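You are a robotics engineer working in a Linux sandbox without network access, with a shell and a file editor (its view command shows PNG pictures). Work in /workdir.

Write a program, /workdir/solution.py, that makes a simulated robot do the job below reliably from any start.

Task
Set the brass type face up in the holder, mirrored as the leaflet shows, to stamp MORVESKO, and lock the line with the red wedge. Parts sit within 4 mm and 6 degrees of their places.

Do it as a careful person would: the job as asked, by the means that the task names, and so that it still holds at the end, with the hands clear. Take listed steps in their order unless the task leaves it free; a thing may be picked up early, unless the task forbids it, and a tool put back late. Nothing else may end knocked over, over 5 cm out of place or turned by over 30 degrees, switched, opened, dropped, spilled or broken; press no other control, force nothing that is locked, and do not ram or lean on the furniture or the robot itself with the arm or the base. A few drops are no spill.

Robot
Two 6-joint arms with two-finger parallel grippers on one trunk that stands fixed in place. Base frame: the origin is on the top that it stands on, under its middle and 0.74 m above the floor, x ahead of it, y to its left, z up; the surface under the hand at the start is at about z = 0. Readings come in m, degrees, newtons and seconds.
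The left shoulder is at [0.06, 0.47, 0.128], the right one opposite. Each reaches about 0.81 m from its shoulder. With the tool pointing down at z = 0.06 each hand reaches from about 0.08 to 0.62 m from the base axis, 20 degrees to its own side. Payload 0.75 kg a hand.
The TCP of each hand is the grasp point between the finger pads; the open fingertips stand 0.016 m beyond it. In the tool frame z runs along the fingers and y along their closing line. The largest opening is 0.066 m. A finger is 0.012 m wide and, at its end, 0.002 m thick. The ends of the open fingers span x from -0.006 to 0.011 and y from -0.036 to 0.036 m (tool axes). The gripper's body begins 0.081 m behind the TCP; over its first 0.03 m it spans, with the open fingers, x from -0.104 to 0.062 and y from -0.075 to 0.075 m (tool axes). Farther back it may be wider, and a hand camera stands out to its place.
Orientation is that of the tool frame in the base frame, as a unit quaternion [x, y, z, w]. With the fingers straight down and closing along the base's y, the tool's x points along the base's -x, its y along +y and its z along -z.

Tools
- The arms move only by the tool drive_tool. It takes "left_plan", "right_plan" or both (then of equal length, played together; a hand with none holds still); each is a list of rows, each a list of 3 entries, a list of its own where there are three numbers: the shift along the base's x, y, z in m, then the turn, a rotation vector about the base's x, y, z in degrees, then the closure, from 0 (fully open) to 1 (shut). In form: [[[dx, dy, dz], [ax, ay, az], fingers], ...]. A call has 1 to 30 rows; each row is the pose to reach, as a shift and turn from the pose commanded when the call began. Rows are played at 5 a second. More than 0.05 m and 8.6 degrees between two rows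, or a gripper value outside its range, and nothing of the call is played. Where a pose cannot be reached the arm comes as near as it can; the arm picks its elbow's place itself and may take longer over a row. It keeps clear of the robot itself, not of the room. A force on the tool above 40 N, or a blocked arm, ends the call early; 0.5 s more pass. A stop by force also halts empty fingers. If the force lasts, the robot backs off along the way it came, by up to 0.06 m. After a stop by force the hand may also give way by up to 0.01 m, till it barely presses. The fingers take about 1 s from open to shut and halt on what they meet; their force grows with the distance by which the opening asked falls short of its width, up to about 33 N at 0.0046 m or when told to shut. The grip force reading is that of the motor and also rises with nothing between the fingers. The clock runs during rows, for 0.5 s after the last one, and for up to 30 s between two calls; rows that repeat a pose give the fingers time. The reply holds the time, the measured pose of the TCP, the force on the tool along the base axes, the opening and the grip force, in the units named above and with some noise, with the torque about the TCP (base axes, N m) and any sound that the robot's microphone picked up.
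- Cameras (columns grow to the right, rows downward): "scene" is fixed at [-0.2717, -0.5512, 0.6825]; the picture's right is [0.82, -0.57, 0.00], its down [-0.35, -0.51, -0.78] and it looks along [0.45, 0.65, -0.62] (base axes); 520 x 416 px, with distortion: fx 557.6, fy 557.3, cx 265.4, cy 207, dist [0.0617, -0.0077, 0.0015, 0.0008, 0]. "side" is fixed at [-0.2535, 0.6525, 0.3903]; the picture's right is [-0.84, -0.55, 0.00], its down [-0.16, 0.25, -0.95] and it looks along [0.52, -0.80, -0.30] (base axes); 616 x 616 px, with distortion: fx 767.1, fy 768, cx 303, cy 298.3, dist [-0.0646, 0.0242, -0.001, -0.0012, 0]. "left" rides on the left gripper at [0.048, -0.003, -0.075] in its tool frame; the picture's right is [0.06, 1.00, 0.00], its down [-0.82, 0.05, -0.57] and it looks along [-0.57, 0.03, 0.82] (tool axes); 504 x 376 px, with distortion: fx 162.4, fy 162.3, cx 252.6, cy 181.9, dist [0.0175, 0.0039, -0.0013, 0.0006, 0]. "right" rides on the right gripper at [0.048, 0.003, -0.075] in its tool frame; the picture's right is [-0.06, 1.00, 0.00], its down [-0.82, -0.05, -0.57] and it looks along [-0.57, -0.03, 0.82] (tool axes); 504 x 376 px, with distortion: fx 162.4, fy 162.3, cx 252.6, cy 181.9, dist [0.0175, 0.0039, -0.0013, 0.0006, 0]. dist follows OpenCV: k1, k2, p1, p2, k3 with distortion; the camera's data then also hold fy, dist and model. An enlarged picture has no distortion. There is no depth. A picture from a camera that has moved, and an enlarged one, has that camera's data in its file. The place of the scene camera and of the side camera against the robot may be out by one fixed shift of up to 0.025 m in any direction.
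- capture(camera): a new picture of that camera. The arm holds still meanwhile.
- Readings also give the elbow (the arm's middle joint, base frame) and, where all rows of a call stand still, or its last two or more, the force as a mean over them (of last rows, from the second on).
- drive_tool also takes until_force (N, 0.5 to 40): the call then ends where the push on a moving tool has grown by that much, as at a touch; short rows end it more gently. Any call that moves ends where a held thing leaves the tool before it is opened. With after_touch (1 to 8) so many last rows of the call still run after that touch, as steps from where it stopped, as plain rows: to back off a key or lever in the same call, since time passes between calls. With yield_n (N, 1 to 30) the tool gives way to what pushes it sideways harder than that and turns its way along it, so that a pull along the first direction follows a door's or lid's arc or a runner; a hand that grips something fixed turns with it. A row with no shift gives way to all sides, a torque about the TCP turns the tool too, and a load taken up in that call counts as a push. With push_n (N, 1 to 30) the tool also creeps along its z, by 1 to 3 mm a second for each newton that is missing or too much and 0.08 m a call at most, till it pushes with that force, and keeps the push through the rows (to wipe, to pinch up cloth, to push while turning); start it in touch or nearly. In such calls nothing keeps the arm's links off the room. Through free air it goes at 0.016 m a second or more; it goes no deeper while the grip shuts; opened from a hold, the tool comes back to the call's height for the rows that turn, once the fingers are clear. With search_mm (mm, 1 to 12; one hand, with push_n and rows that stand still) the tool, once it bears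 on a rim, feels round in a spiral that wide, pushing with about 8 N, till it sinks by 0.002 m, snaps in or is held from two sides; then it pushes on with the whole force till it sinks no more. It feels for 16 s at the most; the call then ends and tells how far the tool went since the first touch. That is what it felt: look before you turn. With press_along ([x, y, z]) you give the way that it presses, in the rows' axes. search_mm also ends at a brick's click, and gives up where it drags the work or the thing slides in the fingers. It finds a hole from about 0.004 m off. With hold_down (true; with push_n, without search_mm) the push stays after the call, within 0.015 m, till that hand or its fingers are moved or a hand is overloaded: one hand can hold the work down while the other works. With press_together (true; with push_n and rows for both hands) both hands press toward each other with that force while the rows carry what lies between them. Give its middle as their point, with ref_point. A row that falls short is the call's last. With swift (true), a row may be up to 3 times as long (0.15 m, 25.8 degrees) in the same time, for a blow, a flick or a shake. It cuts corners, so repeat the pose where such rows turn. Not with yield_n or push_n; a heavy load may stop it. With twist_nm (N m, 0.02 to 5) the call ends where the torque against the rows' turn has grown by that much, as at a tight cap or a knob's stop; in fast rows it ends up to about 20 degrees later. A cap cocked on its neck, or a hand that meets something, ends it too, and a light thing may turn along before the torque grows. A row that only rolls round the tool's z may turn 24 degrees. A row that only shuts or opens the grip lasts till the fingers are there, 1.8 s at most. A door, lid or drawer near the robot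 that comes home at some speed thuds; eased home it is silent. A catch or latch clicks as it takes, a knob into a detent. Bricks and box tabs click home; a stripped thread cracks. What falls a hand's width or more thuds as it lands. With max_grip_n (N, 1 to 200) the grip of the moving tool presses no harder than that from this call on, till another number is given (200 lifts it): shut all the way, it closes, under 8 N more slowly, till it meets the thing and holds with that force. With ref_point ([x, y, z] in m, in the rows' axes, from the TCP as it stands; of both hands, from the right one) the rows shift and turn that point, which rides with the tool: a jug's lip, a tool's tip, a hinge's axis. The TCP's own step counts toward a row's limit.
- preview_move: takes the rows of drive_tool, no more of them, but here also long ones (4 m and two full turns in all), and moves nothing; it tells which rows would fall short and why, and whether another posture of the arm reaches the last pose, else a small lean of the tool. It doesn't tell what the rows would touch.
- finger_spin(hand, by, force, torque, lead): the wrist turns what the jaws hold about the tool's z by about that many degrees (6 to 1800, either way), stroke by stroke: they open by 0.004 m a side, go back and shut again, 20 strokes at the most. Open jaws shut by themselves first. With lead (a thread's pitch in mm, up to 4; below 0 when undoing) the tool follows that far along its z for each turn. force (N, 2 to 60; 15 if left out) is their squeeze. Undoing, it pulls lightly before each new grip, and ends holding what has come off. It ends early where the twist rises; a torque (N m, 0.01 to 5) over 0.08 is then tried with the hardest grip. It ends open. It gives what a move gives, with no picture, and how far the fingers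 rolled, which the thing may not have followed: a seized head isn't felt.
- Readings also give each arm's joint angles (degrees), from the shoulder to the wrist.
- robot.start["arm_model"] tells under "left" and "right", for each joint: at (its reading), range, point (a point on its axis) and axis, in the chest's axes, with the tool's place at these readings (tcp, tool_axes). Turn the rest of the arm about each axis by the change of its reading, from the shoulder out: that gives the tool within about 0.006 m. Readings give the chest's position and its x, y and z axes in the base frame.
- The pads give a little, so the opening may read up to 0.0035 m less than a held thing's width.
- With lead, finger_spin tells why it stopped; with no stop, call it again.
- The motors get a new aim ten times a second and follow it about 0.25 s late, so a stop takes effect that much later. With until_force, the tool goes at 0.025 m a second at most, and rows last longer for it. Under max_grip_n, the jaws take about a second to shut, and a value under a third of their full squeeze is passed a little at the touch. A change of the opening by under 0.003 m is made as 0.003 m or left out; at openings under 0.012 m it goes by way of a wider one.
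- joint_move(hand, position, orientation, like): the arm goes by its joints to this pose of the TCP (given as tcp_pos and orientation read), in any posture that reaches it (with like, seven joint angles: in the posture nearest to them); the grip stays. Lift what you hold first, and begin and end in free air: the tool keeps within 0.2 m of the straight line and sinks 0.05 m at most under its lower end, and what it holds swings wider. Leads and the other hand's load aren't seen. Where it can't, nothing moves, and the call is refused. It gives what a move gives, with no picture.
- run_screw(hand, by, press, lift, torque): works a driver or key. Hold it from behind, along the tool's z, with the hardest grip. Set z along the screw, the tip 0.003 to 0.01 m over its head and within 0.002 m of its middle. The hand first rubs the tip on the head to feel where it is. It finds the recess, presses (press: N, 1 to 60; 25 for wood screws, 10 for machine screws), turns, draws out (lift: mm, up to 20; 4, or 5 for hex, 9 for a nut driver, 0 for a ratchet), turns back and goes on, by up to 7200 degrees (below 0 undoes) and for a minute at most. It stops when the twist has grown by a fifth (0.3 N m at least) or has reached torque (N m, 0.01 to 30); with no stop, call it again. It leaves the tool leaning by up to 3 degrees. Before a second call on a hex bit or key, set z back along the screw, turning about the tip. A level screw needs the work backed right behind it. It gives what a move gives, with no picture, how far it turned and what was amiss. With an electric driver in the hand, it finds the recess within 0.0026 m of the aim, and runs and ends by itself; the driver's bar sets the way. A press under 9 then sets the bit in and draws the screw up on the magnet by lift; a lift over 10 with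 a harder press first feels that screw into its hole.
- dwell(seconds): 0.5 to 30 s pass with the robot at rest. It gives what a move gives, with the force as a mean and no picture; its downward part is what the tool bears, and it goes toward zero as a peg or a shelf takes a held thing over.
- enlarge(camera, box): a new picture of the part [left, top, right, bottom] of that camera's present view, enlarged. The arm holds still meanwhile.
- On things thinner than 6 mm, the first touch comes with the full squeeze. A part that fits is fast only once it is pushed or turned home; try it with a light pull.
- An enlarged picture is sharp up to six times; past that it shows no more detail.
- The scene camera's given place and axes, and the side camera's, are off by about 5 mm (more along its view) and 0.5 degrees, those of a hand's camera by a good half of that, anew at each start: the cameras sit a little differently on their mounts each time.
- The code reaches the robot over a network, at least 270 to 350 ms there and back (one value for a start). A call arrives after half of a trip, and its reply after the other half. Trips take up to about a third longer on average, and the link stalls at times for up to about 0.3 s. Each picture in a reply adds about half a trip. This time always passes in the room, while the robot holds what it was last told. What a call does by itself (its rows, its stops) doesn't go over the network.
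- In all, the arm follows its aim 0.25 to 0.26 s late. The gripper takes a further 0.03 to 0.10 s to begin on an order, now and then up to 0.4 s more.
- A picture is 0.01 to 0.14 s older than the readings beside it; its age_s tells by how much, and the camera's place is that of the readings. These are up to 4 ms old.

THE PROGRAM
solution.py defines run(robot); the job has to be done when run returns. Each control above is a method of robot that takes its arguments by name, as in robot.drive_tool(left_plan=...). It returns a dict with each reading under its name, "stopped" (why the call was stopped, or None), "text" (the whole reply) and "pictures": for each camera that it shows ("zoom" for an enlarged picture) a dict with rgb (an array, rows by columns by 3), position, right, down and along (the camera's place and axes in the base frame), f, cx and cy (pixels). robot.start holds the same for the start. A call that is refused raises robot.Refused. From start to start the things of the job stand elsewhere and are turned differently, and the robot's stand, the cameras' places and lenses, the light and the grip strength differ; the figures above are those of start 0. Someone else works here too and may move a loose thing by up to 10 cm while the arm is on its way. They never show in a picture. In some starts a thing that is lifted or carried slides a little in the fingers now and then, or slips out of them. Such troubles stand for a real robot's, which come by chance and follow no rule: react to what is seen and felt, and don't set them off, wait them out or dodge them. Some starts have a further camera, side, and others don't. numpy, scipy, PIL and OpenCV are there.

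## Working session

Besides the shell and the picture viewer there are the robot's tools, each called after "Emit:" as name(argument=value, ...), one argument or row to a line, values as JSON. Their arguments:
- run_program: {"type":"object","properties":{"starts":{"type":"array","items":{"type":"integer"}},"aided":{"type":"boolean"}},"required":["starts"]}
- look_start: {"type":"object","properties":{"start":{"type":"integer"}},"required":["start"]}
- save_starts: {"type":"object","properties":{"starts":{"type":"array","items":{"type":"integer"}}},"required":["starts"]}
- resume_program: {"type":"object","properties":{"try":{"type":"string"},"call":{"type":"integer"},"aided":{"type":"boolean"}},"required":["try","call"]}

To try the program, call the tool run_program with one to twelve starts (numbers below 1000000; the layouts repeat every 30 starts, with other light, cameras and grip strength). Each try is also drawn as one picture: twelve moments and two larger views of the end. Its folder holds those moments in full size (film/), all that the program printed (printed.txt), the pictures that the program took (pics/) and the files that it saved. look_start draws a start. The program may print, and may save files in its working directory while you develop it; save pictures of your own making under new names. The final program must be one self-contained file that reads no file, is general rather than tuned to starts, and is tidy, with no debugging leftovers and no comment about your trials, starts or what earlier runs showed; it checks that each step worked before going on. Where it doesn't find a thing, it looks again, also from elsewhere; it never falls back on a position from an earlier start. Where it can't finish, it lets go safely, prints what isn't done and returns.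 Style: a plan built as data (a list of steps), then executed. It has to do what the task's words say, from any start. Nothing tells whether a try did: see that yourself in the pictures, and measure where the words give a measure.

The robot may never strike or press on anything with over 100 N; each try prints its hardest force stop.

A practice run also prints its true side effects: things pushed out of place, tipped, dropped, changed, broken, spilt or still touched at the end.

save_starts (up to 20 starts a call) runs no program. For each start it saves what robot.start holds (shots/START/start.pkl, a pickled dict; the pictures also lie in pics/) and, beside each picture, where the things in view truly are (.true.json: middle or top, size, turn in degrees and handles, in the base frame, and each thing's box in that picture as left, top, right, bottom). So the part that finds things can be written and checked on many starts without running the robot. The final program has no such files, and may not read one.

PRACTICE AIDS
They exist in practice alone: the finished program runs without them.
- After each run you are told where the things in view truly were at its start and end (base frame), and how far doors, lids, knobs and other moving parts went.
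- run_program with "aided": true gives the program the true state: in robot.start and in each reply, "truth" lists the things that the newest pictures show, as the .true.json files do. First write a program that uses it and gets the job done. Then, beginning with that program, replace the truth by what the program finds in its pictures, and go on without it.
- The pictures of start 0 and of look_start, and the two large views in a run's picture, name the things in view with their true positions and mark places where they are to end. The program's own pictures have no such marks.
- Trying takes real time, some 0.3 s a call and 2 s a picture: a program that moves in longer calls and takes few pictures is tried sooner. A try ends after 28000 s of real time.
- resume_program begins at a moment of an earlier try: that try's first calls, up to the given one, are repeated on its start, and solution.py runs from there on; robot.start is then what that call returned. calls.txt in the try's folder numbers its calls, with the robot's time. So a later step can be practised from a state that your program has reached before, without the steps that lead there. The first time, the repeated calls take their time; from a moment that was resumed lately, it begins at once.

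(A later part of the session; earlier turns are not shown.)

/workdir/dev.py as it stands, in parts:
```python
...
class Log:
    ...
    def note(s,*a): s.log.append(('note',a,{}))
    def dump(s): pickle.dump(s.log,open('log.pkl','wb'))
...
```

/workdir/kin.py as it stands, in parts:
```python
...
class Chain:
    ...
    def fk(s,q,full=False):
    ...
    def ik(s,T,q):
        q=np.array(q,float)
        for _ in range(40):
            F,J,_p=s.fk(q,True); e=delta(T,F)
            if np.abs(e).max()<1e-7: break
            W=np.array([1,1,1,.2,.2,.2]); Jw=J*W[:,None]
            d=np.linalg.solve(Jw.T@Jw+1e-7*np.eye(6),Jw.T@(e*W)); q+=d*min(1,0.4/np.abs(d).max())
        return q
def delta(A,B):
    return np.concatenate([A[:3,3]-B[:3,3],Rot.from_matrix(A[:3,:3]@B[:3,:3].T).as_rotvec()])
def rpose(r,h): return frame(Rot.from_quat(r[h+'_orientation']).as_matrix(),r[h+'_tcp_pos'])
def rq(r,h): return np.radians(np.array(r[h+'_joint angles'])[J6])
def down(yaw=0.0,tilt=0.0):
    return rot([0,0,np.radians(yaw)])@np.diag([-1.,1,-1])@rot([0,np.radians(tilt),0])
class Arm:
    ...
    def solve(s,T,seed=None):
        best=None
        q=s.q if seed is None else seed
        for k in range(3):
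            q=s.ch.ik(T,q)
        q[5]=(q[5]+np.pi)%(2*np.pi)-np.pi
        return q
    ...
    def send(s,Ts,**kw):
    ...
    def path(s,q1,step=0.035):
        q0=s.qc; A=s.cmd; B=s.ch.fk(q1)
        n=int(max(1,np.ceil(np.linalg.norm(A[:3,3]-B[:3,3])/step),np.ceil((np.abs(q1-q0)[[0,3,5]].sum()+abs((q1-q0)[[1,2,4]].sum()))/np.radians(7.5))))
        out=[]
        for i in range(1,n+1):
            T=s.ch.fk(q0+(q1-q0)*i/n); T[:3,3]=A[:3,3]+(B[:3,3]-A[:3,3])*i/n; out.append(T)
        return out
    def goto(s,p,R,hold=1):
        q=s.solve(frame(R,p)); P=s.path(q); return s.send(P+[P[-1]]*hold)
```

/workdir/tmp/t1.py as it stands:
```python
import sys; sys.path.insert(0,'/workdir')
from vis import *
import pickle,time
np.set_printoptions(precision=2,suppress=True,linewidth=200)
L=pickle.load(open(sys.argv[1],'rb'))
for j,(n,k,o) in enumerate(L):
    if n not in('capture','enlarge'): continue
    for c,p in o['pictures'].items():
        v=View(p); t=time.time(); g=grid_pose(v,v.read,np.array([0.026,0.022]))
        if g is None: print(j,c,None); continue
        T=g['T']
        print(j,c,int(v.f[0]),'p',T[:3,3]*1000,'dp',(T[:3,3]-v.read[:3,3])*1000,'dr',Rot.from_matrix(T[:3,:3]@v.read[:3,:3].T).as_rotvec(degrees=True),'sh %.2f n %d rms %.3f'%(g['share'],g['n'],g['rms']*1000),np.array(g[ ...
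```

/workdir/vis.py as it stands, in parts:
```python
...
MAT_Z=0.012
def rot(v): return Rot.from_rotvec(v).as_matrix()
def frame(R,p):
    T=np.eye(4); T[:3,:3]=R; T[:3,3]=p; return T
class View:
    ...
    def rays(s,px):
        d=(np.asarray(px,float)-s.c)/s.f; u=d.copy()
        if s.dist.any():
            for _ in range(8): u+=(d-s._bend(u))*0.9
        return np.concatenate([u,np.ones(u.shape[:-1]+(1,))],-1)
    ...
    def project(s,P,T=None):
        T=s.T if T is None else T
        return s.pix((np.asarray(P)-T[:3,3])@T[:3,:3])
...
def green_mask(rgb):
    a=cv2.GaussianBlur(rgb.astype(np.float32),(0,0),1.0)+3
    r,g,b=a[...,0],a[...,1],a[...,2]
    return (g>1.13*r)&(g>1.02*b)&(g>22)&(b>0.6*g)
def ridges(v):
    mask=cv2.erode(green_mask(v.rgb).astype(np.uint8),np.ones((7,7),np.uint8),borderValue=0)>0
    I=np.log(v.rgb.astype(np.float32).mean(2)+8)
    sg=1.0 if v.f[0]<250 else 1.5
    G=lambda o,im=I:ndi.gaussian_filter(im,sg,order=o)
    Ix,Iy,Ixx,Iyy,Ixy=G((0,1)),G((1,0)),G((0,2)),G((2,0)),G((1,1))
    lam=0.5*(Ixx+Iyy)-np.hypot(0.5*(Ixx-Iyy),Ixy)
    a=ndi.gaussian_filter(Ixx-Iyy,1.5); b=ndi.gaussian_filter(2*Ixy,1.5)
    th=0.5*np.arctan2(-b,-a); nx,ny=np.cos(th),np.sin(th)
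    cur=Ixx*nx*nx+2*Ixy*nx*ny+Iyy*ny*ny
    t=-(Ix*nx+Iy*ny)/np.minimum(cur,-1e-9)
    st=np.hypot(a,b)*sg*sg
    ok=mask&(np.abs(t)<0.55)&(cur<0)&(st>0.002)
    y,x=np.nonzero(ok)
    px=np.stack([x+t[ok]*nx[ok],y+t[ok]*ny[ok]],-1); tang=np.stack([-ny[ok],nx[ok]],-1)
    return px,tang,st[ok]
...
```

```bash
cd /workdir; python3 - <<'E'
s=open('vis.py').read()
s=s[:s.index('def ridges')]+'''def sample(img,px):
    return ndi.map_coordinates(img,[px[...,1],px[...,0]],order=1,mode='nearest')
def ridges(v):
    mask=cv2.erode(green_mask(v.rgb).astype(np.uint8),np.ones((5,5),np.uint8),borderValue=0)>0
    I=np.log(v.rgb.astype(np.float32).mean(2)+8)
    sg=1.1 if v.f[0]<250 else 1.6
    G=lambda o:ndi.gaussian_filter(I,sg,order=o)
    S,Ix,Iy,Ixx,Iyy,Ixy=G(0),G((0,1)),G((1,0)),G((0,2)),G((2,0)),G((1,1))
    a=ndi.gaussian_filter(Ixx-Iyy,1.5); b=ndi.gaussian_filter(2*Ixy,1.5)
    th=0.5*np.arctan2(-b,-a); nx,ny=np.cos(th),np.sin(th)
    cur=Ixx*nx*nx+2*Ixy*nx*ny+Iyy*ny*ny
    t=-(Ix*nx+Iy*ny)/np.minimum(cur,-1e-9)
    st=np.hypot(a,b)*sg*sg
    ok=mask&(np.abs(t)<0.6)&(cur<0)&(st>0.0025)
    y,x=np.nonzero(ok); n=np.stack([nx[ok],ny[ok]],-1)
    cell=np.stack([x,y],-1); px=cell+t[ok,None]*n
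    mid=sample(S,px); l,r=mid-sample(S,px+n*2.3*sg),mid-sample(S,px-n*2.3*sg)
    good=np.minimum(l,r)>0.25*np.maximum(l,r)
    return cell[good],px[good],np.stack([-n[:,1],n[:,0]],-1)[good],st[ok][good]
def unit(a): return a/np.linalg.norm(a,axis=-1,keepdims=True)
def grid_pose(v,T0,phase=None,dbg=None):
    """Camera pose against the mat's ruling."""
    cell,px,tang,st=ridges(v)
    if len(px)<150: return None
    R=T0[:3,:3].copy()
    a=unit(v.rays(px)); nw=unit(np.cross(a,v.rays(px+tang)))@R.T; aw=a@R.T
    e=np.abs(nw[:,:2])/np.sqrt(np.maximum(1-aw[:,:2]**2,0.05))
    run=np.argmin(e,1); use=(e.min(1)<0.35)&(aw[:,2]<-0.4)
    segs=[]; keep=np.zeros(len(a),bool)
    for j in (0,1):
        idx=np.nonzero(use&(run==j))[0]
        img=np.zeros((v.h,v.w),np.uint8); img[cell[idx,1],cell[idx,0]]=1
        lab=cv2.connectedComponents(cv2.dilate(img,np.ones((2,2),np.uint8)))[1][cell[idx,1],cell[idx,0]]
        for q in np.nonzero(np.bincount(lab,minlength=1)>=7)[0]:
            m=idx[lab==q]; val,vec=np.linalg.eigh(a[m].T@a[m])
            if np.sqrt(max(val[0],0)/len(m))*v.f[0]<0.6:
                keep[m]=True; segs.append((vec[:,0],vec[:,1],j,min(len(m),50)**2*min(st[m].mean()/0.008,1.5)))
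    if len(segs)<12: return None
    n,along,j,w0=(np.array(c) for c in zip(*segs)); i=np.arange(len(j))
    for sc in (0.15,0.1,0.06,0.04,0.025,0.015,0.012,0.012):
        nw=n@R.T; lever=np.maximum(np.abs((along@R.T)[i,j]),0.3)
        r=nw[i,j]/lever; J=np.cross(nw,np.eye(3)[j])/lever[:,None]; w=w0/(1+(r/sc)**2)**2
        R=rot(-np.linalg.solve(J.T@(J*w[:,None])+np.eye(3),J.T@(w*r)))@R
    a,k,st=a[keep],1-run[keep],st[keep]; i=np.arange(len(k)); w0=np.minimum(st/0.01,1.5)
    if min((k==0).sum(),(k==1).sum())<40: return None
    d=a@R.T; u=(d[:,:2]/-d[:,2:])[i,k]
    hs=(T0[2,3]-MAT_Z)*np.exp(np.arange(-0.16,0.16,0.002))
    E=np.exp(2j*np.pi*hs[:,None]*u[None]/0.01)*(w0*d[:,2]**4)
    S=np.stack([E[:,k==j].sum(1) for j in (0,1)],1); best=np.argmax(np.abs(S).sum(1))
    p=np.append(-np.angle(S[best])/(2*np.pi)*0.01,MAT_Z+hs[best])
    for sc in (0.002,0.002,0.0015,0.001,0.0007,0.0005,0.0004,0.0003,0.0003):
        d=a@R.T; h=p[2]-MAT_Z; off=h*d/-d[:,2:]; c=(p+off)[i,k]
        g=np.eye(3)[k]; g[:,2]=off[i,k]/h
        dist=np.maximum(np.linalg.norm(off,axis=1)*np.linalg.norm(g,axis=1)/0.13,0.8)
        J=np.hstack([np.cross(off,g),g])/dist[:,None]; r=(c-np.round(c/0.01)*0.01)/dist
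        w=w0/(1+(r/sc)**2)**2
        H=J.T@(J*w[:,None])+np.eye(6)*1e-7; x=-np.linalg.solve(H,J.T@(w*r))
        R=rot(x[:3])@R; p=p+x[3:]
    good=np.abs(r)<0.0005
    share=float((w0*good).sum()/w0.sum())
    line=np.round(c/0.01).astype(int); contrast=[]
    for j in (0,1):
        m=[np.sum(st[s])/(np.sum(s)+10) for s in (good&(k==j)&(line%5==q) for q in range(5))]
        q=int(np.argmax(m)); p[j]-=q*0.01; contrast.append(m[q]/max(sorted(m)[-2],1e-6))
    if phase is not None:
        p[:2]+=phase
        p[:2]+=np.round((T0[:2,3]-p[:2])/0.05)*0.05
    cov=np.linalg.inv(H)*np.average(r**2,weights=w)
    return dict(T=frame(R,p),share=share,contrast=contrast,n=int(good.sum()),rms=float(np.sqrt(np.average(r**2,weights=w))),sd=np.sqrt(np.diag(cov)))
'''
open('vis.py','w').write(s)
E
sed -i 's/0.026,0.022/0.046,0.012/' tmp/t1.py; python3 tmp/t1.py runs/004_start0/log.pkl | cut -c1-170; python3 tmp/t1.py runs/005_start3/log.pkl | cut -c1-170
```

```text
6 right 162 p [170.41 -48.99 141.02] dp [-0.69 -0.19 -2.58] dr [ 0.05  0.48 -1.59] sh 0.98 n 3445 rms 0.093 [2.45 2.19] [0.02 0.02 0.01] 0.08
7 zoom 328 p [170.6  -49.26 140.72] dp [-0.5  -0.46 -2.78] dr [ 0.12  0.49 -1.61] sh 0.89 n 3909 rms 0.097 [2.73 3.13] [0.03 0.03 0.01] 0.09
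8 zoom 786 p [151.15 -50.51 140.22] dp [-19.95  -1.61  -3.18] dr [ 0.55  0.71 -1.58] sh 0.81 n 1375 rms 0.141 [1.02 3.32] [0.17 0.19 0.07] 0.05
13 right 162 p [178.14  47.76 154.7 ] dp [ 1.24  2.86 -2.5 ] dr [ 0.41  0.35 -1.58] sh 0.98 n 2640 rms 0.114 [2.67 2.83] [0.03 0.03 0.02] 0.06
14 zoom 328 p [177.58  48.16 154.62] dp [ 0.68  3.26 -2.48] dr [ 0.34  0.25 -1.61] sh 0.88 n 3805 rms 0.112 [2.48 4.02] [0.03 0.03 0.01] 0.08
15 zoom 786 p [157.59  46.8  155.  ] dp [-19.31   1.9   -2.  ] dr [ 0.82  0.24 -1.77] sh 0.80 n 1647 rms 0.126 [1.06 2.69] [0.15 0.16 0.06] 0.06
19 right 162 p [235.82 -97.82 137.88] dp [-1.28  2.48 -3.22] dr [ 0.21  0.45 -1.62] sh 0.97 n 6603 rms 0.103 [2.75 2.66] [0.02 0.01 0.01] 0.11
20 zoom 662 p [233.82 -97.88 136.82] dp [-3.18  2.42 -4.18] dr [ 0.15 -0.42 -1.65] sh 0.75 n 6679 rms 0.099 [3.36 1.71] [0.04 0.03 0.01] 0.17
23 right 162 p [ 201.3  -152.71  130.88] dp [-1.3   2.79 -3.32] dr [ 0.21  0.47 -1.62] sh 0.97 n 7013 rms 0.099 [2.39 2.62] [0.02 0.01 0.  ] 0.10
24 zoom 662 p [ 201.34 -152.98  131.16] dp [-1.26  2.52 -3.04] dr [ 0.27  0.6  -1.63] sh 0.71 n 5537 rms 0.051 [2.95 2.67] [0.02 0.01 0.01] 0.12
27 right 162 p [ 180.73 -293.78  132.74] dp [-1.67  2.62 -4.06] dr [ 0.31  0.18 -1.65] sh 0.98 n 4005 rms 0.102 [2.56 2.82] [0.02 0.02 0.02] 0.07
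28 zoom 662 p [ 179.69 -291.43  132.8 ] dp [-2.71  4.97 -3.9 ] dr [-0.82 -0.25 -1.76] sh 0.79 n 4472 rms 0.057 [2.96 2.76] [0.03 0.04 0.01] 0.09
31 right 162 p [ 234.74 -247.27  130.96] dp [-1.56  1.83 -3.84] dr [ 0.45  0.32 -1.6 ] sh 0.97 n 4524 rms 0.099 [2.89 2.76] [0.02 0.01 0.01] 0.07
32 zoom 662 p [ 233.09 -248.18  130.07] dp [-3.31  0.92 -4.73] dr [ 0.8  -0.48 -1.51] sh 0.79 n 6668 rms 0.082 [3.5  2.78] [0.03 0.02 0.01] 0.12
6 zoom 568 p [251.29 222.01 175.93] dp [-3.91 -1.79  0.03] dr [-0.85 -2.02 -2.69] sh 0.90 n 9834 rms 0.084 [3.35 3.66] [0.01 0.02 0.01] 0.19
9 zoom 568 p [251.83 222.14 176.02] dp [-3.67 -0.96  0.12] dr [-1.08 -2.04 -2.76] sh 0.87 n 7688 rms 0.087 [3.42 3.77] [0.02 0.03 0.01] 0.12
12 zoom 568 p [251.57 221.67 175.97] dp [-4.03 -1.23 -0.03] dr [-1.01 -2.17 -2.77] sh 0.88 n 6003 rms 0.085 [3.51 1.93] [0.04 0.03 0.02] 0.10
15 left 162 p [304.86 251.3  157.06] dp [-3.44 -3.9   2.36] dr [-0.2  -1.8  -2.73] sh 0.97 n 4491 rms 0.111 [3.17 2.26] [0.03 0.04 0.01] 0.07
18 left 162 p [231.52 122.73 180.1 ] dp [-3.88 -2.67  1.  ] dr [-1.21 -1.67 -2.52] sh 0.95 n 4208 rms 0.121 [2.06 2.79] [0.03 0.02 0.02] 0.07
21 left 162 p [254.78 -48.78 173.  ] dp [-5.82 -3.38  1.9 ] dr [-1.27 -1.68 -2.2 ] sh 0.95 n 4539 rms 0.111 [1.94 2.43] [0.03 0.02 0.01] 0.08
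24 left 162 p [321.57 106.12 156.95] dp [-2.93 -3.58  1.25] dr [-1.07 -1.7  -2.32] sh 0.93 n 3687 rms 0.124 [2.57 2.52] [0.03 0.02 0.02] 0.07
27 left 162 p [257.97 -12.63 159.44] dp [-5.43 -4.33  2.64] dr [-1.21 -1.61 -2.47] sh 0.92 n 3614 rms 0.118 [2.22 2.1 ] [0.03 0.02 0.02] 0.07
30 left 162 p [278.28  81.41 183.54] dp [-4.62 -5.19  3.64] dr [-1.   -1.74 -2.52] sh 0.95 n 2957 rms 0.127 [2.37 2.53] [0.05 0.04 0.03] 0.06
33 left 162 p [311.65   4.02 156.5 ] dp [-5.05 -5.48  3.4 ] dr [-1.13 -1.65 -2.48] sh 0.94 n 1927 rms 0.133 [1.81 1.92] [0.04 0.03 0.02] 0.05
36 left 162 p [275.04 -48.32 171.33] dp [-5.66 -4.52  3.03] dr [-1.21 -1.64 -2.3 ] sh 0.93 n 3873 rms 0.121 [2.37 2.07] [0.03 0.03 0.02] 0.07
39 left 162 p [266.19 282.47 151.16] dp [-3.21 -1.83  0.86] dr [-0.28 -1.93 -2.77] sh 0.96 n 4690 rms 0.106 [2.95 2.57] [0.03 0.02 0.01] 0.08
42 left 162 p [202.92 172.27 182.42] dp [-3.78 -2.93  1.82] dr [-1.09 -1.57 -2.6 ] sh 0.94 n 2271 rms 0.120 [2.36 3.16] [0.04 0.03 0.02] 0.05
46 left 162 p [318.13 235.9  170.25] dp [-2.27 -5.8   3.45] dr [-0.48 -1.78 -2.68] sh 0.96 n 4553 rms 0.110 [2.88 2.89] [0.04 0.03 0.01] 0.08
50 left 162 p [277.14 213.15 179.08] dp [-3.46 -4.85  3.38] dr [-0.56 -1.9  -2.66] sh 0.97 n 4138 rms 0.127 [2.8  2.79] [0.03 0.05 0.02] 0.08
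53 left 162 p [248.08 -68.1  181.16] dp [-5.52 -4.9   4.06] dr [-1.39 -1.47 -2.26] sh 0.94 n 3343 rms 0.117 [2.43 1.85] [0.04 0.03 0.03] 0.07
57 left 162 p [354.29 172.14 154.2 ] dp [-1.71 -3.16  2.1 ] dr [-0.97 -1.73 -2.51] sh 0.93 n 4298 rms 0.127 [2.64 2.52] [0.03 0.03 0.01] 0.08
133 zoom 568 p [ 260.21 -183.68  177.77] dp [ 6.61 -3.18 -1.23] dr [-1.99  0.25  1.67] sh 0.86 n 10625 rms 0.060 [2.9  2.71] [0.01 0.01 0.01] 0.19
136 zoom 568 p [ 260.51 -183.33  177.62] dp [ 6.61 -3.23 -1.28] dr [-1.96  0.24  1.68] sh 0.84 n 7510 rms 0.057 [2.99 2.89] [0.01 0.02 0.01] 0.13
139 zoom 568 p [ 261.16 -183.36  177.9 ] dp [ 7.16 -3.66 -0.9 ] dr [-1.85  0.39  1.73] sh 0.82 n 6132 rms 0.056 [2.9  2.68] [0.02 0.02 0.01] 0.12
142 right 162 p [245.13  81.14 151.89] dp [ 6.23 -4.16 -1.51] dr [-1.99 -0.59  0.78] sh 0.95 n 3310 rms 0.121 [2.33 2.81] [0.03 0.02 0.01] 0.07
145 right 162 p [ 228.23 -177.33  162.81] dp [ 7.33 -2.33  0.31] dr [-1.73  0.22  1.73] sh 0.95 n 4770 rms 0.106 [2.35 2.34] [0.02 0.02 0.02] 0.09
148 right 162 p [288.25 -87.46 186.03] dp [ 5.85 -1.46 -0.47] dr [-1.9  -0.13  1.41] sh 0.95 n 4578 rms 0.104 [2.3  2.19] [0.03 0.02 0.01] 0.08
151 right 162 p [ 297.36 -159.82  153.67] dp [ 5.36 -0.92  0.57] dr [-1.99  0.49  1.68] sh 0.94 n 4741 rms 0.096 [2.68 2.22] [0.02 0.02 0.01] 0.08
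154 right 162 p [248.57  27.84 150.84] dp [ 6.27 -3.96 -2.16] dr [-2.41 -0.68  1.37] sh 0.90 n 2986 rms 0.119 [2.28 2.53] [0.03 0.02 0.02] 0.07
157 right 162 p [ 296.43 -146.74  146.72] dp [ 6.03 -2.94 -2.18] dr [-2.29  0.1   1.69] sh 0.94 n 6528 rms 0.103 [2.59 2.32] [0.02 0.01 0.01] 0.10
160 right 162 p [ 309.37 -124.66  173.05] dp [ 5.47 -0.56  0.25] dr [-1.93  0.2   1.47] sh 0.94 n 4042 rms 0.110 [2.26 2.05] [0.03 0.03 0.01] 0.08
163 right 162 p [295.11 -26.   164.17] dp [ 6.11 -3.1  -2.03] dr [-2.27 -0.39  1.36] sh 0.95 n 5264 rms 0.113 [2.58 2.15] [0.02 0.02 0.01] 0.10
166 right 162 p [222.85  43.58 154.35] dp [ 6.65 -4.12 -2.35] dr [-2.3  -0.98  1.23] sh 0.89 n 2327 rms 0.122 [1.29 2.46] [0.03 0.02 0.03] 0.07
169 right 162 p [ 292.31 -308.7   177.94] dp [ 5.31 -1.1  -0.66] dr [-1.62  0.77  1.8 ] sh 0.94 n 2108 rms 0.119 [2.25 1.86] [0.05 0.04 0.03] 0.06
172 right 162 p [ 301.03 -162.22  183.61] dp [ 6.03 -1.32 -0.39] dr [-1.93  0.19  1.52] sh 0.94 n 4727 rms 0.105 [2.37 2.22] [0.03 0.02 0.01] 0.09
175 right 162 p [275.2   90.49 154.87] dp [ 5.2  -5.31 -1.93] dr [-2.37 -0.71  0.62] sh 0.89 n 3095 rms 0.122 [2.27 2.31] [0.03 0.03 0.02] 0.08
179 right 162 p [ 311.8  -252.96  162.64] dp [ 3.8  -3.66 -2.96] dr [-2.25  0.88  1.75] sh 0.95 n 3713 rms 0.103 [2.83 2.56] [0.05 0.03 0.01] 0.08
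```

```bash
cd /workdir; cat > tmp/t6.py <<'E'
import sys; sys.path.insert(0,'/workdir')
from kin import *
from vis import *
import pickle,os
from scipy.optimize import least_squares
np.set_printoptions(precision=2,suppress=True,linewidth=200)
if not os.path.exists('tmp/cal.pkl'):
  D={}
  for s in (2,3,5,14):
    L=pickle.load(open(f'runs/005_start{s}/log.pkl','rb'))
    for j,(n,k,o) in enumerate(L):
        if n=='drive_tool': last=o
        if n=='capture':
            h=k['camera']; v=View(o['pictures'][h]); g=grid_pose(v,v.read,np.array([0.046,0.012]))
            if g is None or g['share']<0.8 or min(g['contrast'])<1.2: print('bad',s,j,g and (g['share'],g['contrast'])); continue
            D.setdefault((s,h),dict(start=L[0][2],rows=[]))['rows'].append((rpose(last,h),rq(last,h),v.read,g['T'],np.array(last[h+'_force']+last[h+'_ft_torque'])))
  pickle.dump(D,open('tmp/cal.pkl','wb'))
D=pickle.load(open('tmp/cal.pkl','rb'))
inv=np.linalg.inv
for (s,h),d in D.items():
    ch=Chain(d['start'],h); rows=d['rows']
    Xs=np.array([inv(r[0])@r[2] for r in rows]); X=frame(Rot.from_matrix(Xs[:,:3,:3]).mean().as_matrix(),Xs[:,:3,3].mean(0))
    qs=[ch.ik(r[2]@inv(X),r[1]) for r in rows]
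    print(s,h,len(rows),'X',X[:3,3]*1000,'sd',Xs[:,:3,3].std(0)*1000)
    def grav(q):
        T,J,P=ch.fk(q,True); A=J[3:].T
        pts=[(P[2],1.0),(P[4],0.8),(T[:3,3]-T[:3,2]*0.1,0.8)]
        tau=np.zeros(6)
        for i,first in ((1,0),(2,1),(3,2),(4,2)):
            for p,m in pts[first:]: tau[i]+=A[i]@np.cross(p-P[i],[0,0,-9.8*m])
        return tau
    G=[grav(q) for q in qs]
    for name in ('joint','joint+grav','joint+grav+base','world'):
        def res(x):
            out=[]
            for q,g,r in zip(qs,G,rows):
                if name=='world':
                    T=ch.fk(q); T=frame(rot(x[3:6])@T[:3,:3],T[:3,3]+x[:3])
                else:
                    dq=x[:6].copy()
                    if 'grav' in name: dq[1:3]+=x[12:14]*g[1:3]
                    T=ch.fk(q+dq)
                    if 'base' in name: T=frame(rot(x[17:20]),x[14:17])@T
                T=T@frame(rot(x[9:12]),x[6:9])@X
                e=delta(r[3],T); out+=list(e[:3]*1000)+list(np.degrees(e[3:])*3)
            return np.concatenate([out,x[6:12]*20,x[12:]*1])
        f=least_squares(res,np.zeros(20)); e=f.fun[:6*len(rows)].reshape(-1,6)
        print('   ',name,'rms',np.sqrt((e**2).mean(0))/[1,1,1,3,3,3],'dq',np.degrees(f.x[:6]),'cam',f.x[6:9]*1000,np.degrees(f.x[9:12]),np.degrees(f.x[12:14]),f.x[14:17]*1000)
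E
python3 tmp/t6.py
```

```text
bad 14 18 (0.9168226718902588, [np.float64(1.17793236720812), np.float64(2.540766377034429)])
2 left 13 X [ 47.7   -2.92 -75.39] sd [0.28 0.41 0.13]
    joint rms [0.95 0.72 0.16 0.06 0.09 0.03] dq [ 2.16  0.05  0.54 -4.11 -2.31 -1.19] cam [ 1.02 -0.86 -5.76] [ 0.04  0.19 -0.  ] [0. 0.] [0. 0. 0.]
    joint+grav rms [0.92 0.75 0.15 0.06 0.09 0.03] dq [ 2.16  0.03  1.11 -4.11 -2.28 -1.19] cam [ 1.03 -0.84 -5.74] [ 0.05  0.19 -0.  ] [ 0.   -0.14] [0. 0. 0.]
    joint+grav+base rms [0.18 0.21 0.16 0.06 0.07 0.03] dq [ 1.66 -0.03 -0.55 -4.18 -1.85 -1.85] cam [ 1.03 -0.82  1.92] [ 0.05  0.21 -0.  ] [-0.01  0.1 ] [-5.35 -0.9   3.61]
    world rms [2.13 1.13 0.45 0.51 0.24 0.78] dq [ 0.05 -0.35 -1.58  0.21 -4.17 -5.29] cam [  1.26  -1.64 -31.04] [ 0.12  0.21 -0.82] [0. 0.] [0. 0. 0.]
2 right 13 X [ 47.31   2.34 -75.07] sd [0.6  0.46 0.13]
    joint rms [1.26 0.96 0.28 0.08 0.1  0.03] dq [ 1.67  0.15  0.34 -2.19 -1.98  1.44] cam [-0.93  2.04 -2.44] [-0.05 -0.18  0.  ] [0. 0.] [0. 0. 0.]
    joint+grav rms [1.24 0.95 0.32 0.08 0.09 0.02] dq [ 1.7  -0.47  1.31 -2.18 -1.34  1.44] cam [-0.93  1.97  0.94] [-0.08 -0.18  0.  ] [ 0.05 -0.31] [0. 0. 0.]
    joint+grav+base rms [0.18 0.24 0.29 0.08 0.08 0.02] dq [ 0.87 -0.22 -0.51 -2.22 -1.    0.47] cam [-0.53  1.59 -1.19] [-0.1  -0.14  0.  ] [ 0.02 -0.01] [-5.43  2.39 -4.5 ]
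    world rms [1.07 0.92 0.49 0.36 0.14 0.22] dq [-0.01  0.38 -0.75  0.18 -2.58  3.06] cam [  0.48   1.86 -13.11] [-0.18 -0.02  1.98] [0. 0.] [0. 0. 0.]
3 left 14 X [ 47.53  -2.64 -75.46] sd [0.42 0.4  0.2 ]
    joint rms [0.63 0.69 0.27 0.1  0.06 0.06] dq [ 0.87 -0.34  0.76 -0.86 -2.19 -1.33] cam [ 0.8  -0.72 -3.75] [ 0.06 -0.06 -0.  ] [0. 0.] [0. 0. 0.]
    joint+grav rms [0.56 0.7  0.26 0.1  0.07 0.05] dq [ 0.88 -0.74  2.06 -0.85 -1.8  -1.34] cam [ 0.8  -0.71 -1.71] [ 0.06 -0.07 -0.  ] [ 0.03 -0.36] [0. 0. 0.]
    joint+grav+base rms [0.2  0.22 0.23 0.05 0.05 0.03] dq [ 0.4  -0.13 -0.6  -1.13 -1.67 -1.89] cam [ 0.64 -0.87 -3.44] [ 0.05 -0.05 -0.  ] [-0.02  0.08] [-6.1  -0.69 -2.19]
    world rms [0.71 0.54 0.56 0.35 0.15 0.17] dq [-0.05 -0.3  -0.44 -0.91 -1.65 -2.85] cam [  0.86  -1.11 -10.23] [ 0.1  -0.02 -0.35] [0. 0.] [0. 0. 0.]
3 right 13 X [ 48.28   2.8  -75.33] sd [0.58 0.72 0.7 ]
    joint rms [0.66 1.08 1.16 0.12 0.16 0.06] dq [-0.35  0.65 -1.62 -1.28  2.73 -1.52] cam [-1.84  1.7   4.02] [-0.17 -0.25  0.  ] [0. 0.] [0. 0. 0.]
    joint+grav rms [0.54 0.84 0.53 0.16 0.15 0.06] dq [-0.37  1.71 -0.39 -1.26  2.09 -1.53] cam [-1.86  1.42 -0.39] [-0.12 -0.32  0.  ] [-0.08 -0.19] [0. 0. 0.]
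    joint+grav+base rms [0.28 0.28 0.31 0.09 0.1  0.04] dq [ 0.38 -0.73  0.78 -1.5   2.79 -0.57] cam [-2.21  1.43  1.19] [-0.22 -0.33  0.  ] [ 0.04 -0.29] [ 6.19  0.82 -3.64]
    world rms [0.49 0.49 0.5  0.18 0.32 0.36] dq [ 0.28 -0.3   0.27 -2.25  0.29  3.3 ] cam [-2.24  1.29  5.6 ] [-0.29 -0.52  1.9 ] [0. 0.] [0. 0. 0.]
5 left 13 X [ 47.35  -3.   -75.62] sd [0.31 0.41 0.65]
    joint rms [1.42 1.75 1.87 0.21 0.23 0.15] dq [ 1.96  1.75 -0.93 -6.21 -0.21  0.47] cam [-0.64  2.64 -5.69] [-0.29 -0.03  0.  ] [0. 0.] [0. 0. 0.]
    joint+grav rms [1.15 1.63 1.44 0.25 0.3  0.15] dq [ 1.98  1.42  5.85 -6.21  0.25  0.44] cam [-0.5   2.73 -4.33] [-0.27  0.    0.  ] [ 0.05 -1.62] [0. 0. 0.]
    joint+grav+base rms [0.47 1.37 1.21 0.17 0.15 0.25] dq [ 1.65 -2.79  6.04 -5.69  2.8  -0.17] cam [-0.32  3.03  7.66] [-0.22  0.02  0.  ] [ 0.2  -1.75] [  1.02  -5.29 -15.  ]
    world rms [1.82 1.98 2.05 0.48 0.54 1.55] dq [ 0.29 -0.1  -0.67  3.46 -4.89 -2.94] cam [-0.48  2.59 -7.92] [-0.11  0.03 -0.7 ] [0. 0.] [0. 0. 0.]
5 right 12 X [ 47.62   3.38 -75.14] sd [0.75 0.61 0.18]
    joint rms [0.4  0.57 0.42 0.08 0.1  0.03] dq [ 0.04  0.44 -2.09 -1.32  3.29  3.64] cam [-1.21 -2.02  7.16] [ 0.07 -0.07 -0.  ] [0. 0.] [0. 0. 0.]
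    joint+grav rms [0.35 0.55 0.34 0.08 0.11 0.02] dq [ 0.02  1.23 -2.45 -1.32  2.4   3.64] cam [-1.26 -2.    2.37] [ 0.11 -0.09 -0.  ] [-0.07  0.22] [0. 0. 0.]
    joint+grav+base rms [0.27 0.25 0.33 0.07 0.1  0.01] dq [ 0.43  0.08 -1.07 -1.47  2.35  4.18] cam [-1.24 -1.93  0.34] [ 0.07 -0.11 -0.  ] [0.   0.04] [ 2.9   0.08 -2.27]
    world rms [0.55 0.41 0.33 0.17 0.38 0.15] dq [ 0.17 -0.19  0.1  -2.12  0.21  0.14] cam [-1.07 -1.9   1.47] [-0.14 -0.2   3.29] [0. 0.] [0. 0. 0.]
14 left 12 X [ 47.58  -3.22 -75.43] sd [0.24 0.39 0.14]
    joint rms [0.83 0.53 0.5  0.08 0.12 0.05] dq [-0.91 -0.76  0.77  2.5  -0.49  1.09] cam [ 0.41  3.23 -3.28] [-0.12  0.08  0.  ] [0. 0.] [0. 0. 0.]
    joint+grav rms [0.71 0.39 0.4  0.12 0.14 0.05] dq [-0.92 -0.98 -0.84  2.52 -0.28  1.09] cam [ 0.35  3.06 -1.83] [-0.12  0.06  0.  ] [0.01 0.35] [0. 0. 0.]
    joint+grav+base rms [0.3  0.2  0.2  0.04 0.1  0.04] dq [-0.64 -0.63  0.05  2.17 -0.42  1.42] cam [ 0.22  2.98 -4.92] [-0.17  0.04  0.  ] [-0.    0.03] [-1.03  3.08 -2.26]
    world rms [0.86 0.57 0.89 0.16 0.26 0.42] dq [-0.09  0.07  0.89 -1.36  2.01  1.42] cam [ 0.19  3.51 10.36] [-0.21  0.11 -1.3 ] [0. 0.] [0. 0. 0.]
14 right 13 X [ 47.01   2.77 -75.09] sd [0.42 0.62 0.13]
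    joint rms [0.82 0.55 0.27 0.07 0.1  0.02] dq [ 0.94 -0.26  0.66 -1.01 -1.61 -2.19] cam [ 1.    1.35 -0.16] [ 0.51  0.3  -0.  ] [0. 0.] [0. 0. 0.]
    joint+grav rms [0.82 0.53 0.29 0.08 0.09 0.02] dq [ 0.95 -0.53  0.72 -1.01 -1.3  -2.18] cam [0.99 1.34 1.4 ] [ 0.49  0.3  -0.  ] [ 0.02 -0.05] [0. 0. 0.]
    joint+grav+base rms [0.23 0.16 0.27 0.08 0.08 0.02] dq [ 0.52 -0.97  0.26 -1.21 -0.97 -2.64] cam [ 1.21  1.06 -0.68] [ 0.45  0.29 -0.  ] [ 0.03 -0.02] [-3.64  0.72 -5.76]
    world rms [0.47 0.41 0.5  0.21 0.17 0.1 ] dq [-0.07  0.19 -0.4   0.7  -1.39  3.17] cam [ 1.89  1.2  -5.62] [ 0.48  0.39 -0.37] [0. 0.] [0. 0. 0.]
```

```bash
cd /workdir; cat > tmp/t7.py <<'E'
import pickle,cv2,numpy as np
rows=[]
for s,h in ((2,'left'),(5,'right'),(14,'left')):
    L=pickle.load(open(f'runs/005_start{s}/log.pkl','rb')); r=[]
    for j,(n,k,o) in enumerate(L):
        if n=='note' and k[0]=='fing' and k[1]==h:
            p=L[j+1][2]['pictures']['zoom']; print(s,h,k[2],L[j-1][2][h+'_gripper_width'],L[j-1][2][h+'_gripper_force'],p['f'],p['cx'],p['cy'])
            r.append((255*(p['rgb']/255.)**0.6).astype(np.uint8))
    rows.append(np.hstack(r))
cv2.imwrite('tmp/a.png',np.vstack(rows)[...,::-1])
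E
python3 tmp/t7.py
```

```text
2 left 0.0 0.066 0.0 568.4 254.1 284.8
2 left 0.55 0.03 0.0 568.4 254.1 284.8
2 left 1.0 0.0 16.5 568.4 254.1 284.8
5 right 0.0 0.0661 0.1 568.4 254.1 284.8
5 right 0.55 0.0301 0.1 568.4 254.1 284.8
5 right 1.0 0.0 19.4 568.4 254.1 284.8
14 left 0.0 0.066 0.0 568.4 254.1 284.8
14 left 0.55 0.03 0.0 568.4 254.1 284.8
14 left 1.0 0.0 26.1 568.4 254.1 284.8
```

View /workdir/tmp/a.png

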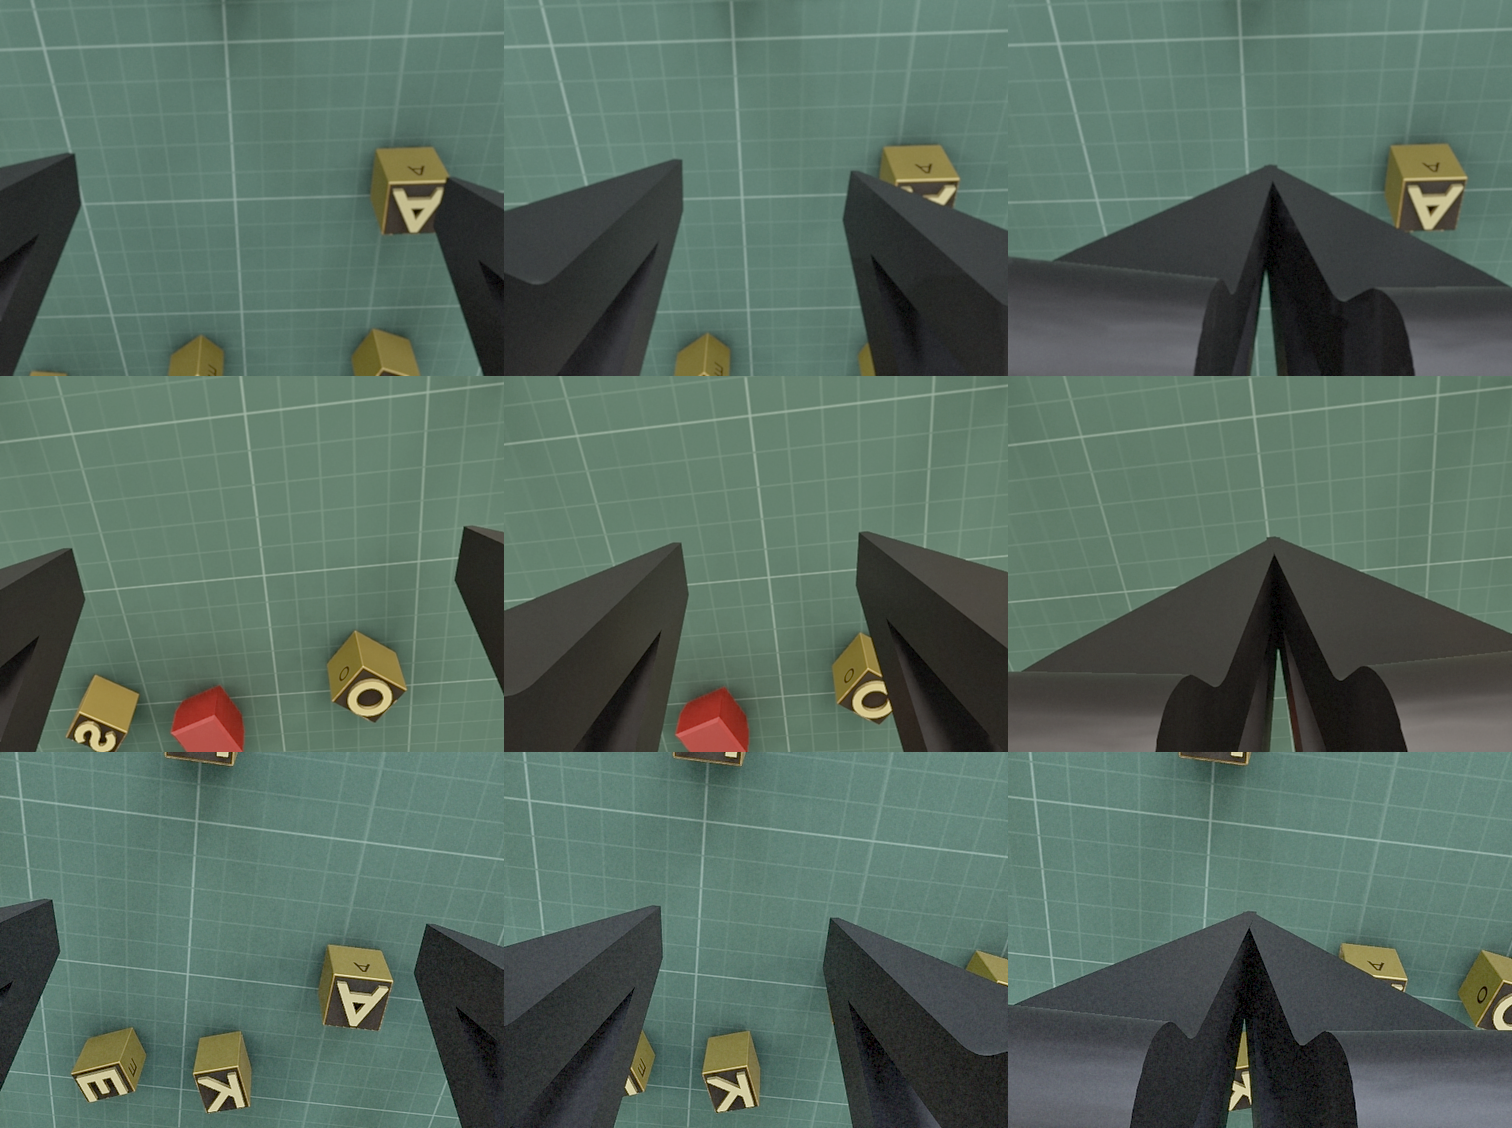

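```bash
cd /workdir; cat >> kin.py <<'E'
from scipy.optimize import least_squares
from vis import View, grid_pose
inv=np.linalg.inv
def shift(x,y,z): return frame(np.eye(3),[x,y,z])
class CArm(Arm):
    def __init__(s,rb,h):
        super().__init__(rb,h)
        s.Xn=inv(s.ch.T0)@View(rb.start['pictures'][h]).read; s.X=s.Xn.copy()
        s.par=np.zeros(15); s.obs=[]
        s.bias=np.radians([0.38,-0.3,-0.7,-0.9,-0.1,0.55])
        s.band=np.radians([0.15,0.9,0.55,0.2,0.33,0.12])
    def cam(s,q,p=None):
        p=s.par if p is None else p
        return shift(*p[6:9])@s.ch.fk(q+p[:6])@s.X@frame(rot(p[12:]),p[9:12])
    def tool(s,q=None): return s.cam(s.q if q is None else q)@inv(s.X)
    def joints(s,T,seed=None):
        p=s.par
        return s.solve(shift(*-p[6:9])@T@s.X@inv(frame(rot(p[12:]),p[9:12]))@inv(s.X),seed)-p[:6]
    def learn(s,q,T):
        s.obs.append((q,T)); pri=1/np.array([.05]*6+[.006]*3+[.003]*3+[.005]*3); W=1/np.array([.0004]*3+[.002]*3)
        def res(p):
            e=[delta(s.cam(q,p),T)*W for q,T in s.obs]; e[-1]=e[-1]*4
            return np.concatenate(e+[p*pri])
        s.par=least_squares(res,s.par,max_nfev=4,x_scale=1/pri).x
    def look(s,box=None):
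        if box is None: v=View(s.rb.capture(camera=s.h)['pictures'][s.h])
        else: v=View(s.rb.enlarge(camera=s.h,box=[int(b) for b in box])['pictures']['zoom'])
        q=s.ch.ik(v.read@inv(s.Xn),s.q); v.T=s.cam(q)
        if box is None:
            g=grid_pose(v,v.T,np.array([0.046,0.012]))
            if g and g['share']>0.8:
                e=delta(g['T'],v.T); print(s.h,'surprise',np.round(e[:3]*1000,2),np.round(np.degrees(e[3:]),2))
                v.T=g['T']; s.learn(q,v.T)
        s.rb.note('view',s.h,v.T.copy(),q); return v
    def go(s,T,dither=False):
        q=s.joints(T)+s.bias; P=s.path(q)
        if dither: P+=[s.ch.fk(q+m*(-1)**i*s.band*[2.5,1.6,-2,2.5,2.5,2.5]) for i,m in enumerate(np.linspace(1,0,9))]
        return s.send(P+[P[-1]])
    def zoom(s,v,P,half):
        c=v.project(np.array(P)); return s.look([c[0]-half*1.34,c[1]-half,c[0]+half*1.34,c[1]+half])
E
cat > solution.py <<'E'
import sys; sys.path.insert(0,'/workdir')
from dev import Log
from kin import *
def run(robot):
    rb=Log(robot)
    things=robot.start['truth']; tr={t['name']:t for t in things}
    bx,by,_=tr['foil type board']['centre']
    try:
        A={h:CArm(rb,h) for h in ('left','right')}
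        for h,sg in (('left',1),('right',-1)):
            A[h].goto([0.25,sg*0.36,0.22],down(0))
        for h,sg in (('left',1),('right',-1)):
            a=A[h]; a.grip=0
            a.go(frame(down(0),[bx,by+sg*0.2,0.09])); a.look(); rb.note('fing',h,0); a.look([168,100,336,226])
            for t in things:
                if t['name'] not in('brass type','spare type','locking wedge') or t['centre'][1]*sg<0: continue
                c=np.array(t['centre'])
                yaws=[0] if t['name']!='locking wedge' else [0,-60,70]
                for yaw in yaws:
                    yy=yaw if c[0]<bx+0.04 else sg*100
                    R=down(yy)
                    off=0.04 if t['name']!='locking wedge' else -0.03
                    a.go(frame(R,np.array([c[0],c[1],0.075])-R[:,0]*off)); rb.note('thing',t)
                    v=a.look(); a.zoom(v,c+[0,0,0.005],34)
            a.go(frame(down(0),[bx,by+sg*0.2,0.09]))
            for y,x,yaw in ((sg*0.06,-0.052,-sg*90),(-sg*0.03,-0.052,-sg*90),(sg*0.05,-0.02,0),(sg*0.0,-0.052,sg*90)):
                a.go(frame(down(yaw),[bx+x,by+y,0.075])); rb.note('holder',h)
                v=a.look(); a.look([126,0,378,188])
                for yy in (-0.075,0.075):
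                    c=v.project(np.array([bx-0.052,by+yy,0.036]))
                    if 50<c[0]<450 and 20<c[1]<250: a.zoom(v,[bx-0.052,by+yy,0.036],36)
            a.go(frame(down(0),[bx,by+sg*0.12,0.08]))
            spot=[bx+0.02,by+sg*0.06]
            a.grip=0.55
            a.go(frame(down(sg*-60),spot+[0.05])); a.look()
            for z in (0.036,0.031,0.027,0.022,0.016,0.01):
                r=a.go(frame(down(sg*-60),spot+[z])); rb.note('touch',h,z); a.look(); print('touch',z,np.round(a.tool()[:3,3],4),r[h+'_force'])
            a.go(frame(down(sg*-60),spot+[0.08]))
            a.go(frame(down(0),[0.25,sg*0.36,0.22]))
        r=rb.preview_move(right_plan=[[[-0.1,0.3,-0.1],[0,0,0],0],[[-0.2,0.33,-0.1],[0,0,0],0],[[0.3,0.33,-0.1],[0,0,0],0]]); print(r)
        r=rb.preview_move(right_plan=[[[0,0.1,0],[0,0,0],0]]); print(r)
    finally:
        rb.dump()
E
```

```text
(no output)
```

Emit:
run_program(
  starts=[4],
  aided=true,
)

```text
start 4: the program ran to its end; ended at 168 s after 122 calls; force stops 0; side effects: none; picture: runs/006_start4/film.png
truly, at the start (base frame, m): brass type middle [0.211, 0.257, 0.024], turned -175.0 degrees; brass type middle [0.356, 0.232, 0.024], turned 177.0 degrees; brass type middle [0.366, 0.113, 0.024], turned 130.0 degrees; brass type middle [0.246, -0.227, 0.024], turned -109.0 degrees; brass type middle [0.377, -0.054, 0.024], turned 131.0 degrees; brass type middle [0.353, -0.331, 0.024], turned 158.0 degrees; brass type middle [0.383, 0.021, 0.024], turned -79.0 degrees; brass type middle [0.279, -0.149, 0.024], turned -112.0 degrees; locking wedge middle [0.248, -0.287, 0.022], turned -151.0 degrees; spare type middle [0.218, -0.168, 0.024], turned -90.0 degrees; foil type holder middle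 [0.274, -0.028, 0.024], turned -90.0 degrees; spare type middle [0.288, 0.216, 0.024], turned -90.0 degrees; foil type board middle [0.276, -0.028, 0.01], turned -90.0 degrees; foil type leaflet middle [0.538, -0.13, 0.133], turned -88.0 degrees; spare type middle [0.218, 0.164, 0.024], turned -90.0 degrees
truly, at the end (base frame, m): brass type middle [0.211, 0.257, 0.024], turned -175.0 degrees; brass type middle [0.356, 0.232, 0.024], turned 177.0 degrees; brass type middle [0.366, 0.113, 0.024], turned 130.0 degrees; brass type middle [0.246, -0.227, 0.024], turned -109.0 degrees; brass type middle [0.377, -0.054, 0.024], turned 131.0 degrees; brass type middle [0.353, -0.331, 0.024], turned 158.0 degrees; brass type middle [0.383, 0.021, 0.024], turned -79.0 degrees; brass type middle [0.279, -0.149, 0.024], turned -112.0 degrees; locking wedge middle [0.248, -0.287, 0.022], turned -151.0 degrees; spare type middle [0.288, 0.216, 0.024], turned -90.0 degrees; spare type middle [0.218, -0.168, 0.024], turned -90.0 degrees; spare type middle [0.218, 0.164, 0.024], turned -90.0 degrees; foil type leaflet middle [0.538, -0.13, 0.133], turned -88.0 degrees; foil type holder middle [0.274, -0.028, 0.024], turned -90.0 degrees; foil type board middle [0.276, -0.028, 0.01], turned -90.0 degrees
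08, 0.08, 0.05], 'yaw': -75.0, 'tilt': 0, 'foot_top_z': [0.0, 0.05]}], 'pictures': {}}
{'stopped': None, 'text': 'every row is in reach', 'every row is in reach': '', 'truth': [{'name': 'brass type', 'centre': [0.211, 0.257, 0.024], 'size': [0.019, 0.018, 0.023], 'yaw': -175.0, 'tilt': 0, 'foot_top_z': [0.012, 0.035]}, {'name': 'brass type', 'centre': [0.356, 0.232, 0.024], 'size': [0.017, 0.018, 0.023], 'yaw': 177.0, 'tilt': 0, 'foot_top_z': [0.012, 0.035]}, {'name': 'brass type', 'centre': [0.366, 0.113, 0.024], 'size': [0.015, 0.018, 0.023], 'yaw': 130.0, 'tilt': 0, 'foot_top_z': [0.012, 0.035]}, {'name': 'brass type', 'centre': [0.246, -0.227, 0.024], 'size': [0.016, 0.018, 0.023], 'yaw': -109.0, 'tilt': 0, 'foot_top_z': [0.012, 0.035]}, {'name': 'brass type', 'centre': [0.377, -0.054, 0.024], 'size': [0.013, 0.018, 0.023], 'yaw': 131.0, 'tilt': 0, 'foot_top_z': [0.012, 0.035]}, {'name': 'brass type', 'centre': [0.353, -0.331, 0.024], 'size': [0.014, 0.018, 0.023], 'yaw': 158.0, 'tilt': 0, 'foot_top_z': [0.012, 0.035]}, {'name': 'brass type', 'centre': [0.383, 0.021, 0.024], 'size': [0.016, 0.018, 0.023], 'yaw': -79.0, 'tilt': 0, 'foot_top_z': [0.012, 0.035]}, {'name': 'brass type', 'centre': [0.279, -0.149, 0.024], 'size': [0.017, 0.018, 0.023], 'yaw': -112.0, 'tilt': 0, 'foot_top_z': [0.012, 0.035]}, {'name': 'locking wedge', 'centre': [0.248, -0.287, 0.022], 'size': [0.02, 0.018, 0.02], 'yaw': -151.0, 'tilt': 0, 'foot_top_z': [0.012, 0.033]}, {'name': 'spare type', 'centre': [0.288, 0.216, 0.024], 'size': [0.018, 0.018, 0.023], 'yaw': -90.0, 'tilt': 0, 'foot_top_z': [0.012, 0.035]}, {'name': 'spare type', 'centre': [0.218, -0.168, 0.024], 'size': [0.014, 0.018, 0.023], 'yaw': -90.0, 'tilt': 0, 'foot_top_z': [0.012, 0.035]}, {'name': 'spare type', 'centre': [0.218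, 0.164, 0.024], 'size': [0.017, 0.018, 0.023], 'yaw': -90.0, 'tilt': 0, 'foot_top_z': [0.012, 0.035]}, {'name': 'foil type leaflet', 'centre': [0.538, -0.13, 0.133], 'size': [0.42, 0.193, 0.265], 'yaw': -88.0, 'tilt': 0, 'foot_top_z': [0.0, 0.265]}, {'name': 'foil type holder', 'centre': [0.274, -0.028, 0.024], 'size': [0.173, 0.147, 0.024], 'yaw': -90.0, 'tilt': 0, 'foot_top_z': [0.012, 0.036]}, {'name': 'foil type board', 'centre': [0.276, -0.028, 0.01], 'size': [0.68, 0.24, 0.019], 'yaw': -90.0, 'tilt': 0, 'foot_top_z': [0.0, 0.019]}, {'name': 'beeswax tin', 'centre': [0.606, 0.532, 0.025], 'size': [0.08, 0.08, 0.05], 'yaw': -75.0, 'tilt': 0, 'foot_top_z': [0.0, 0.05]}], 'pictures': {}}
```

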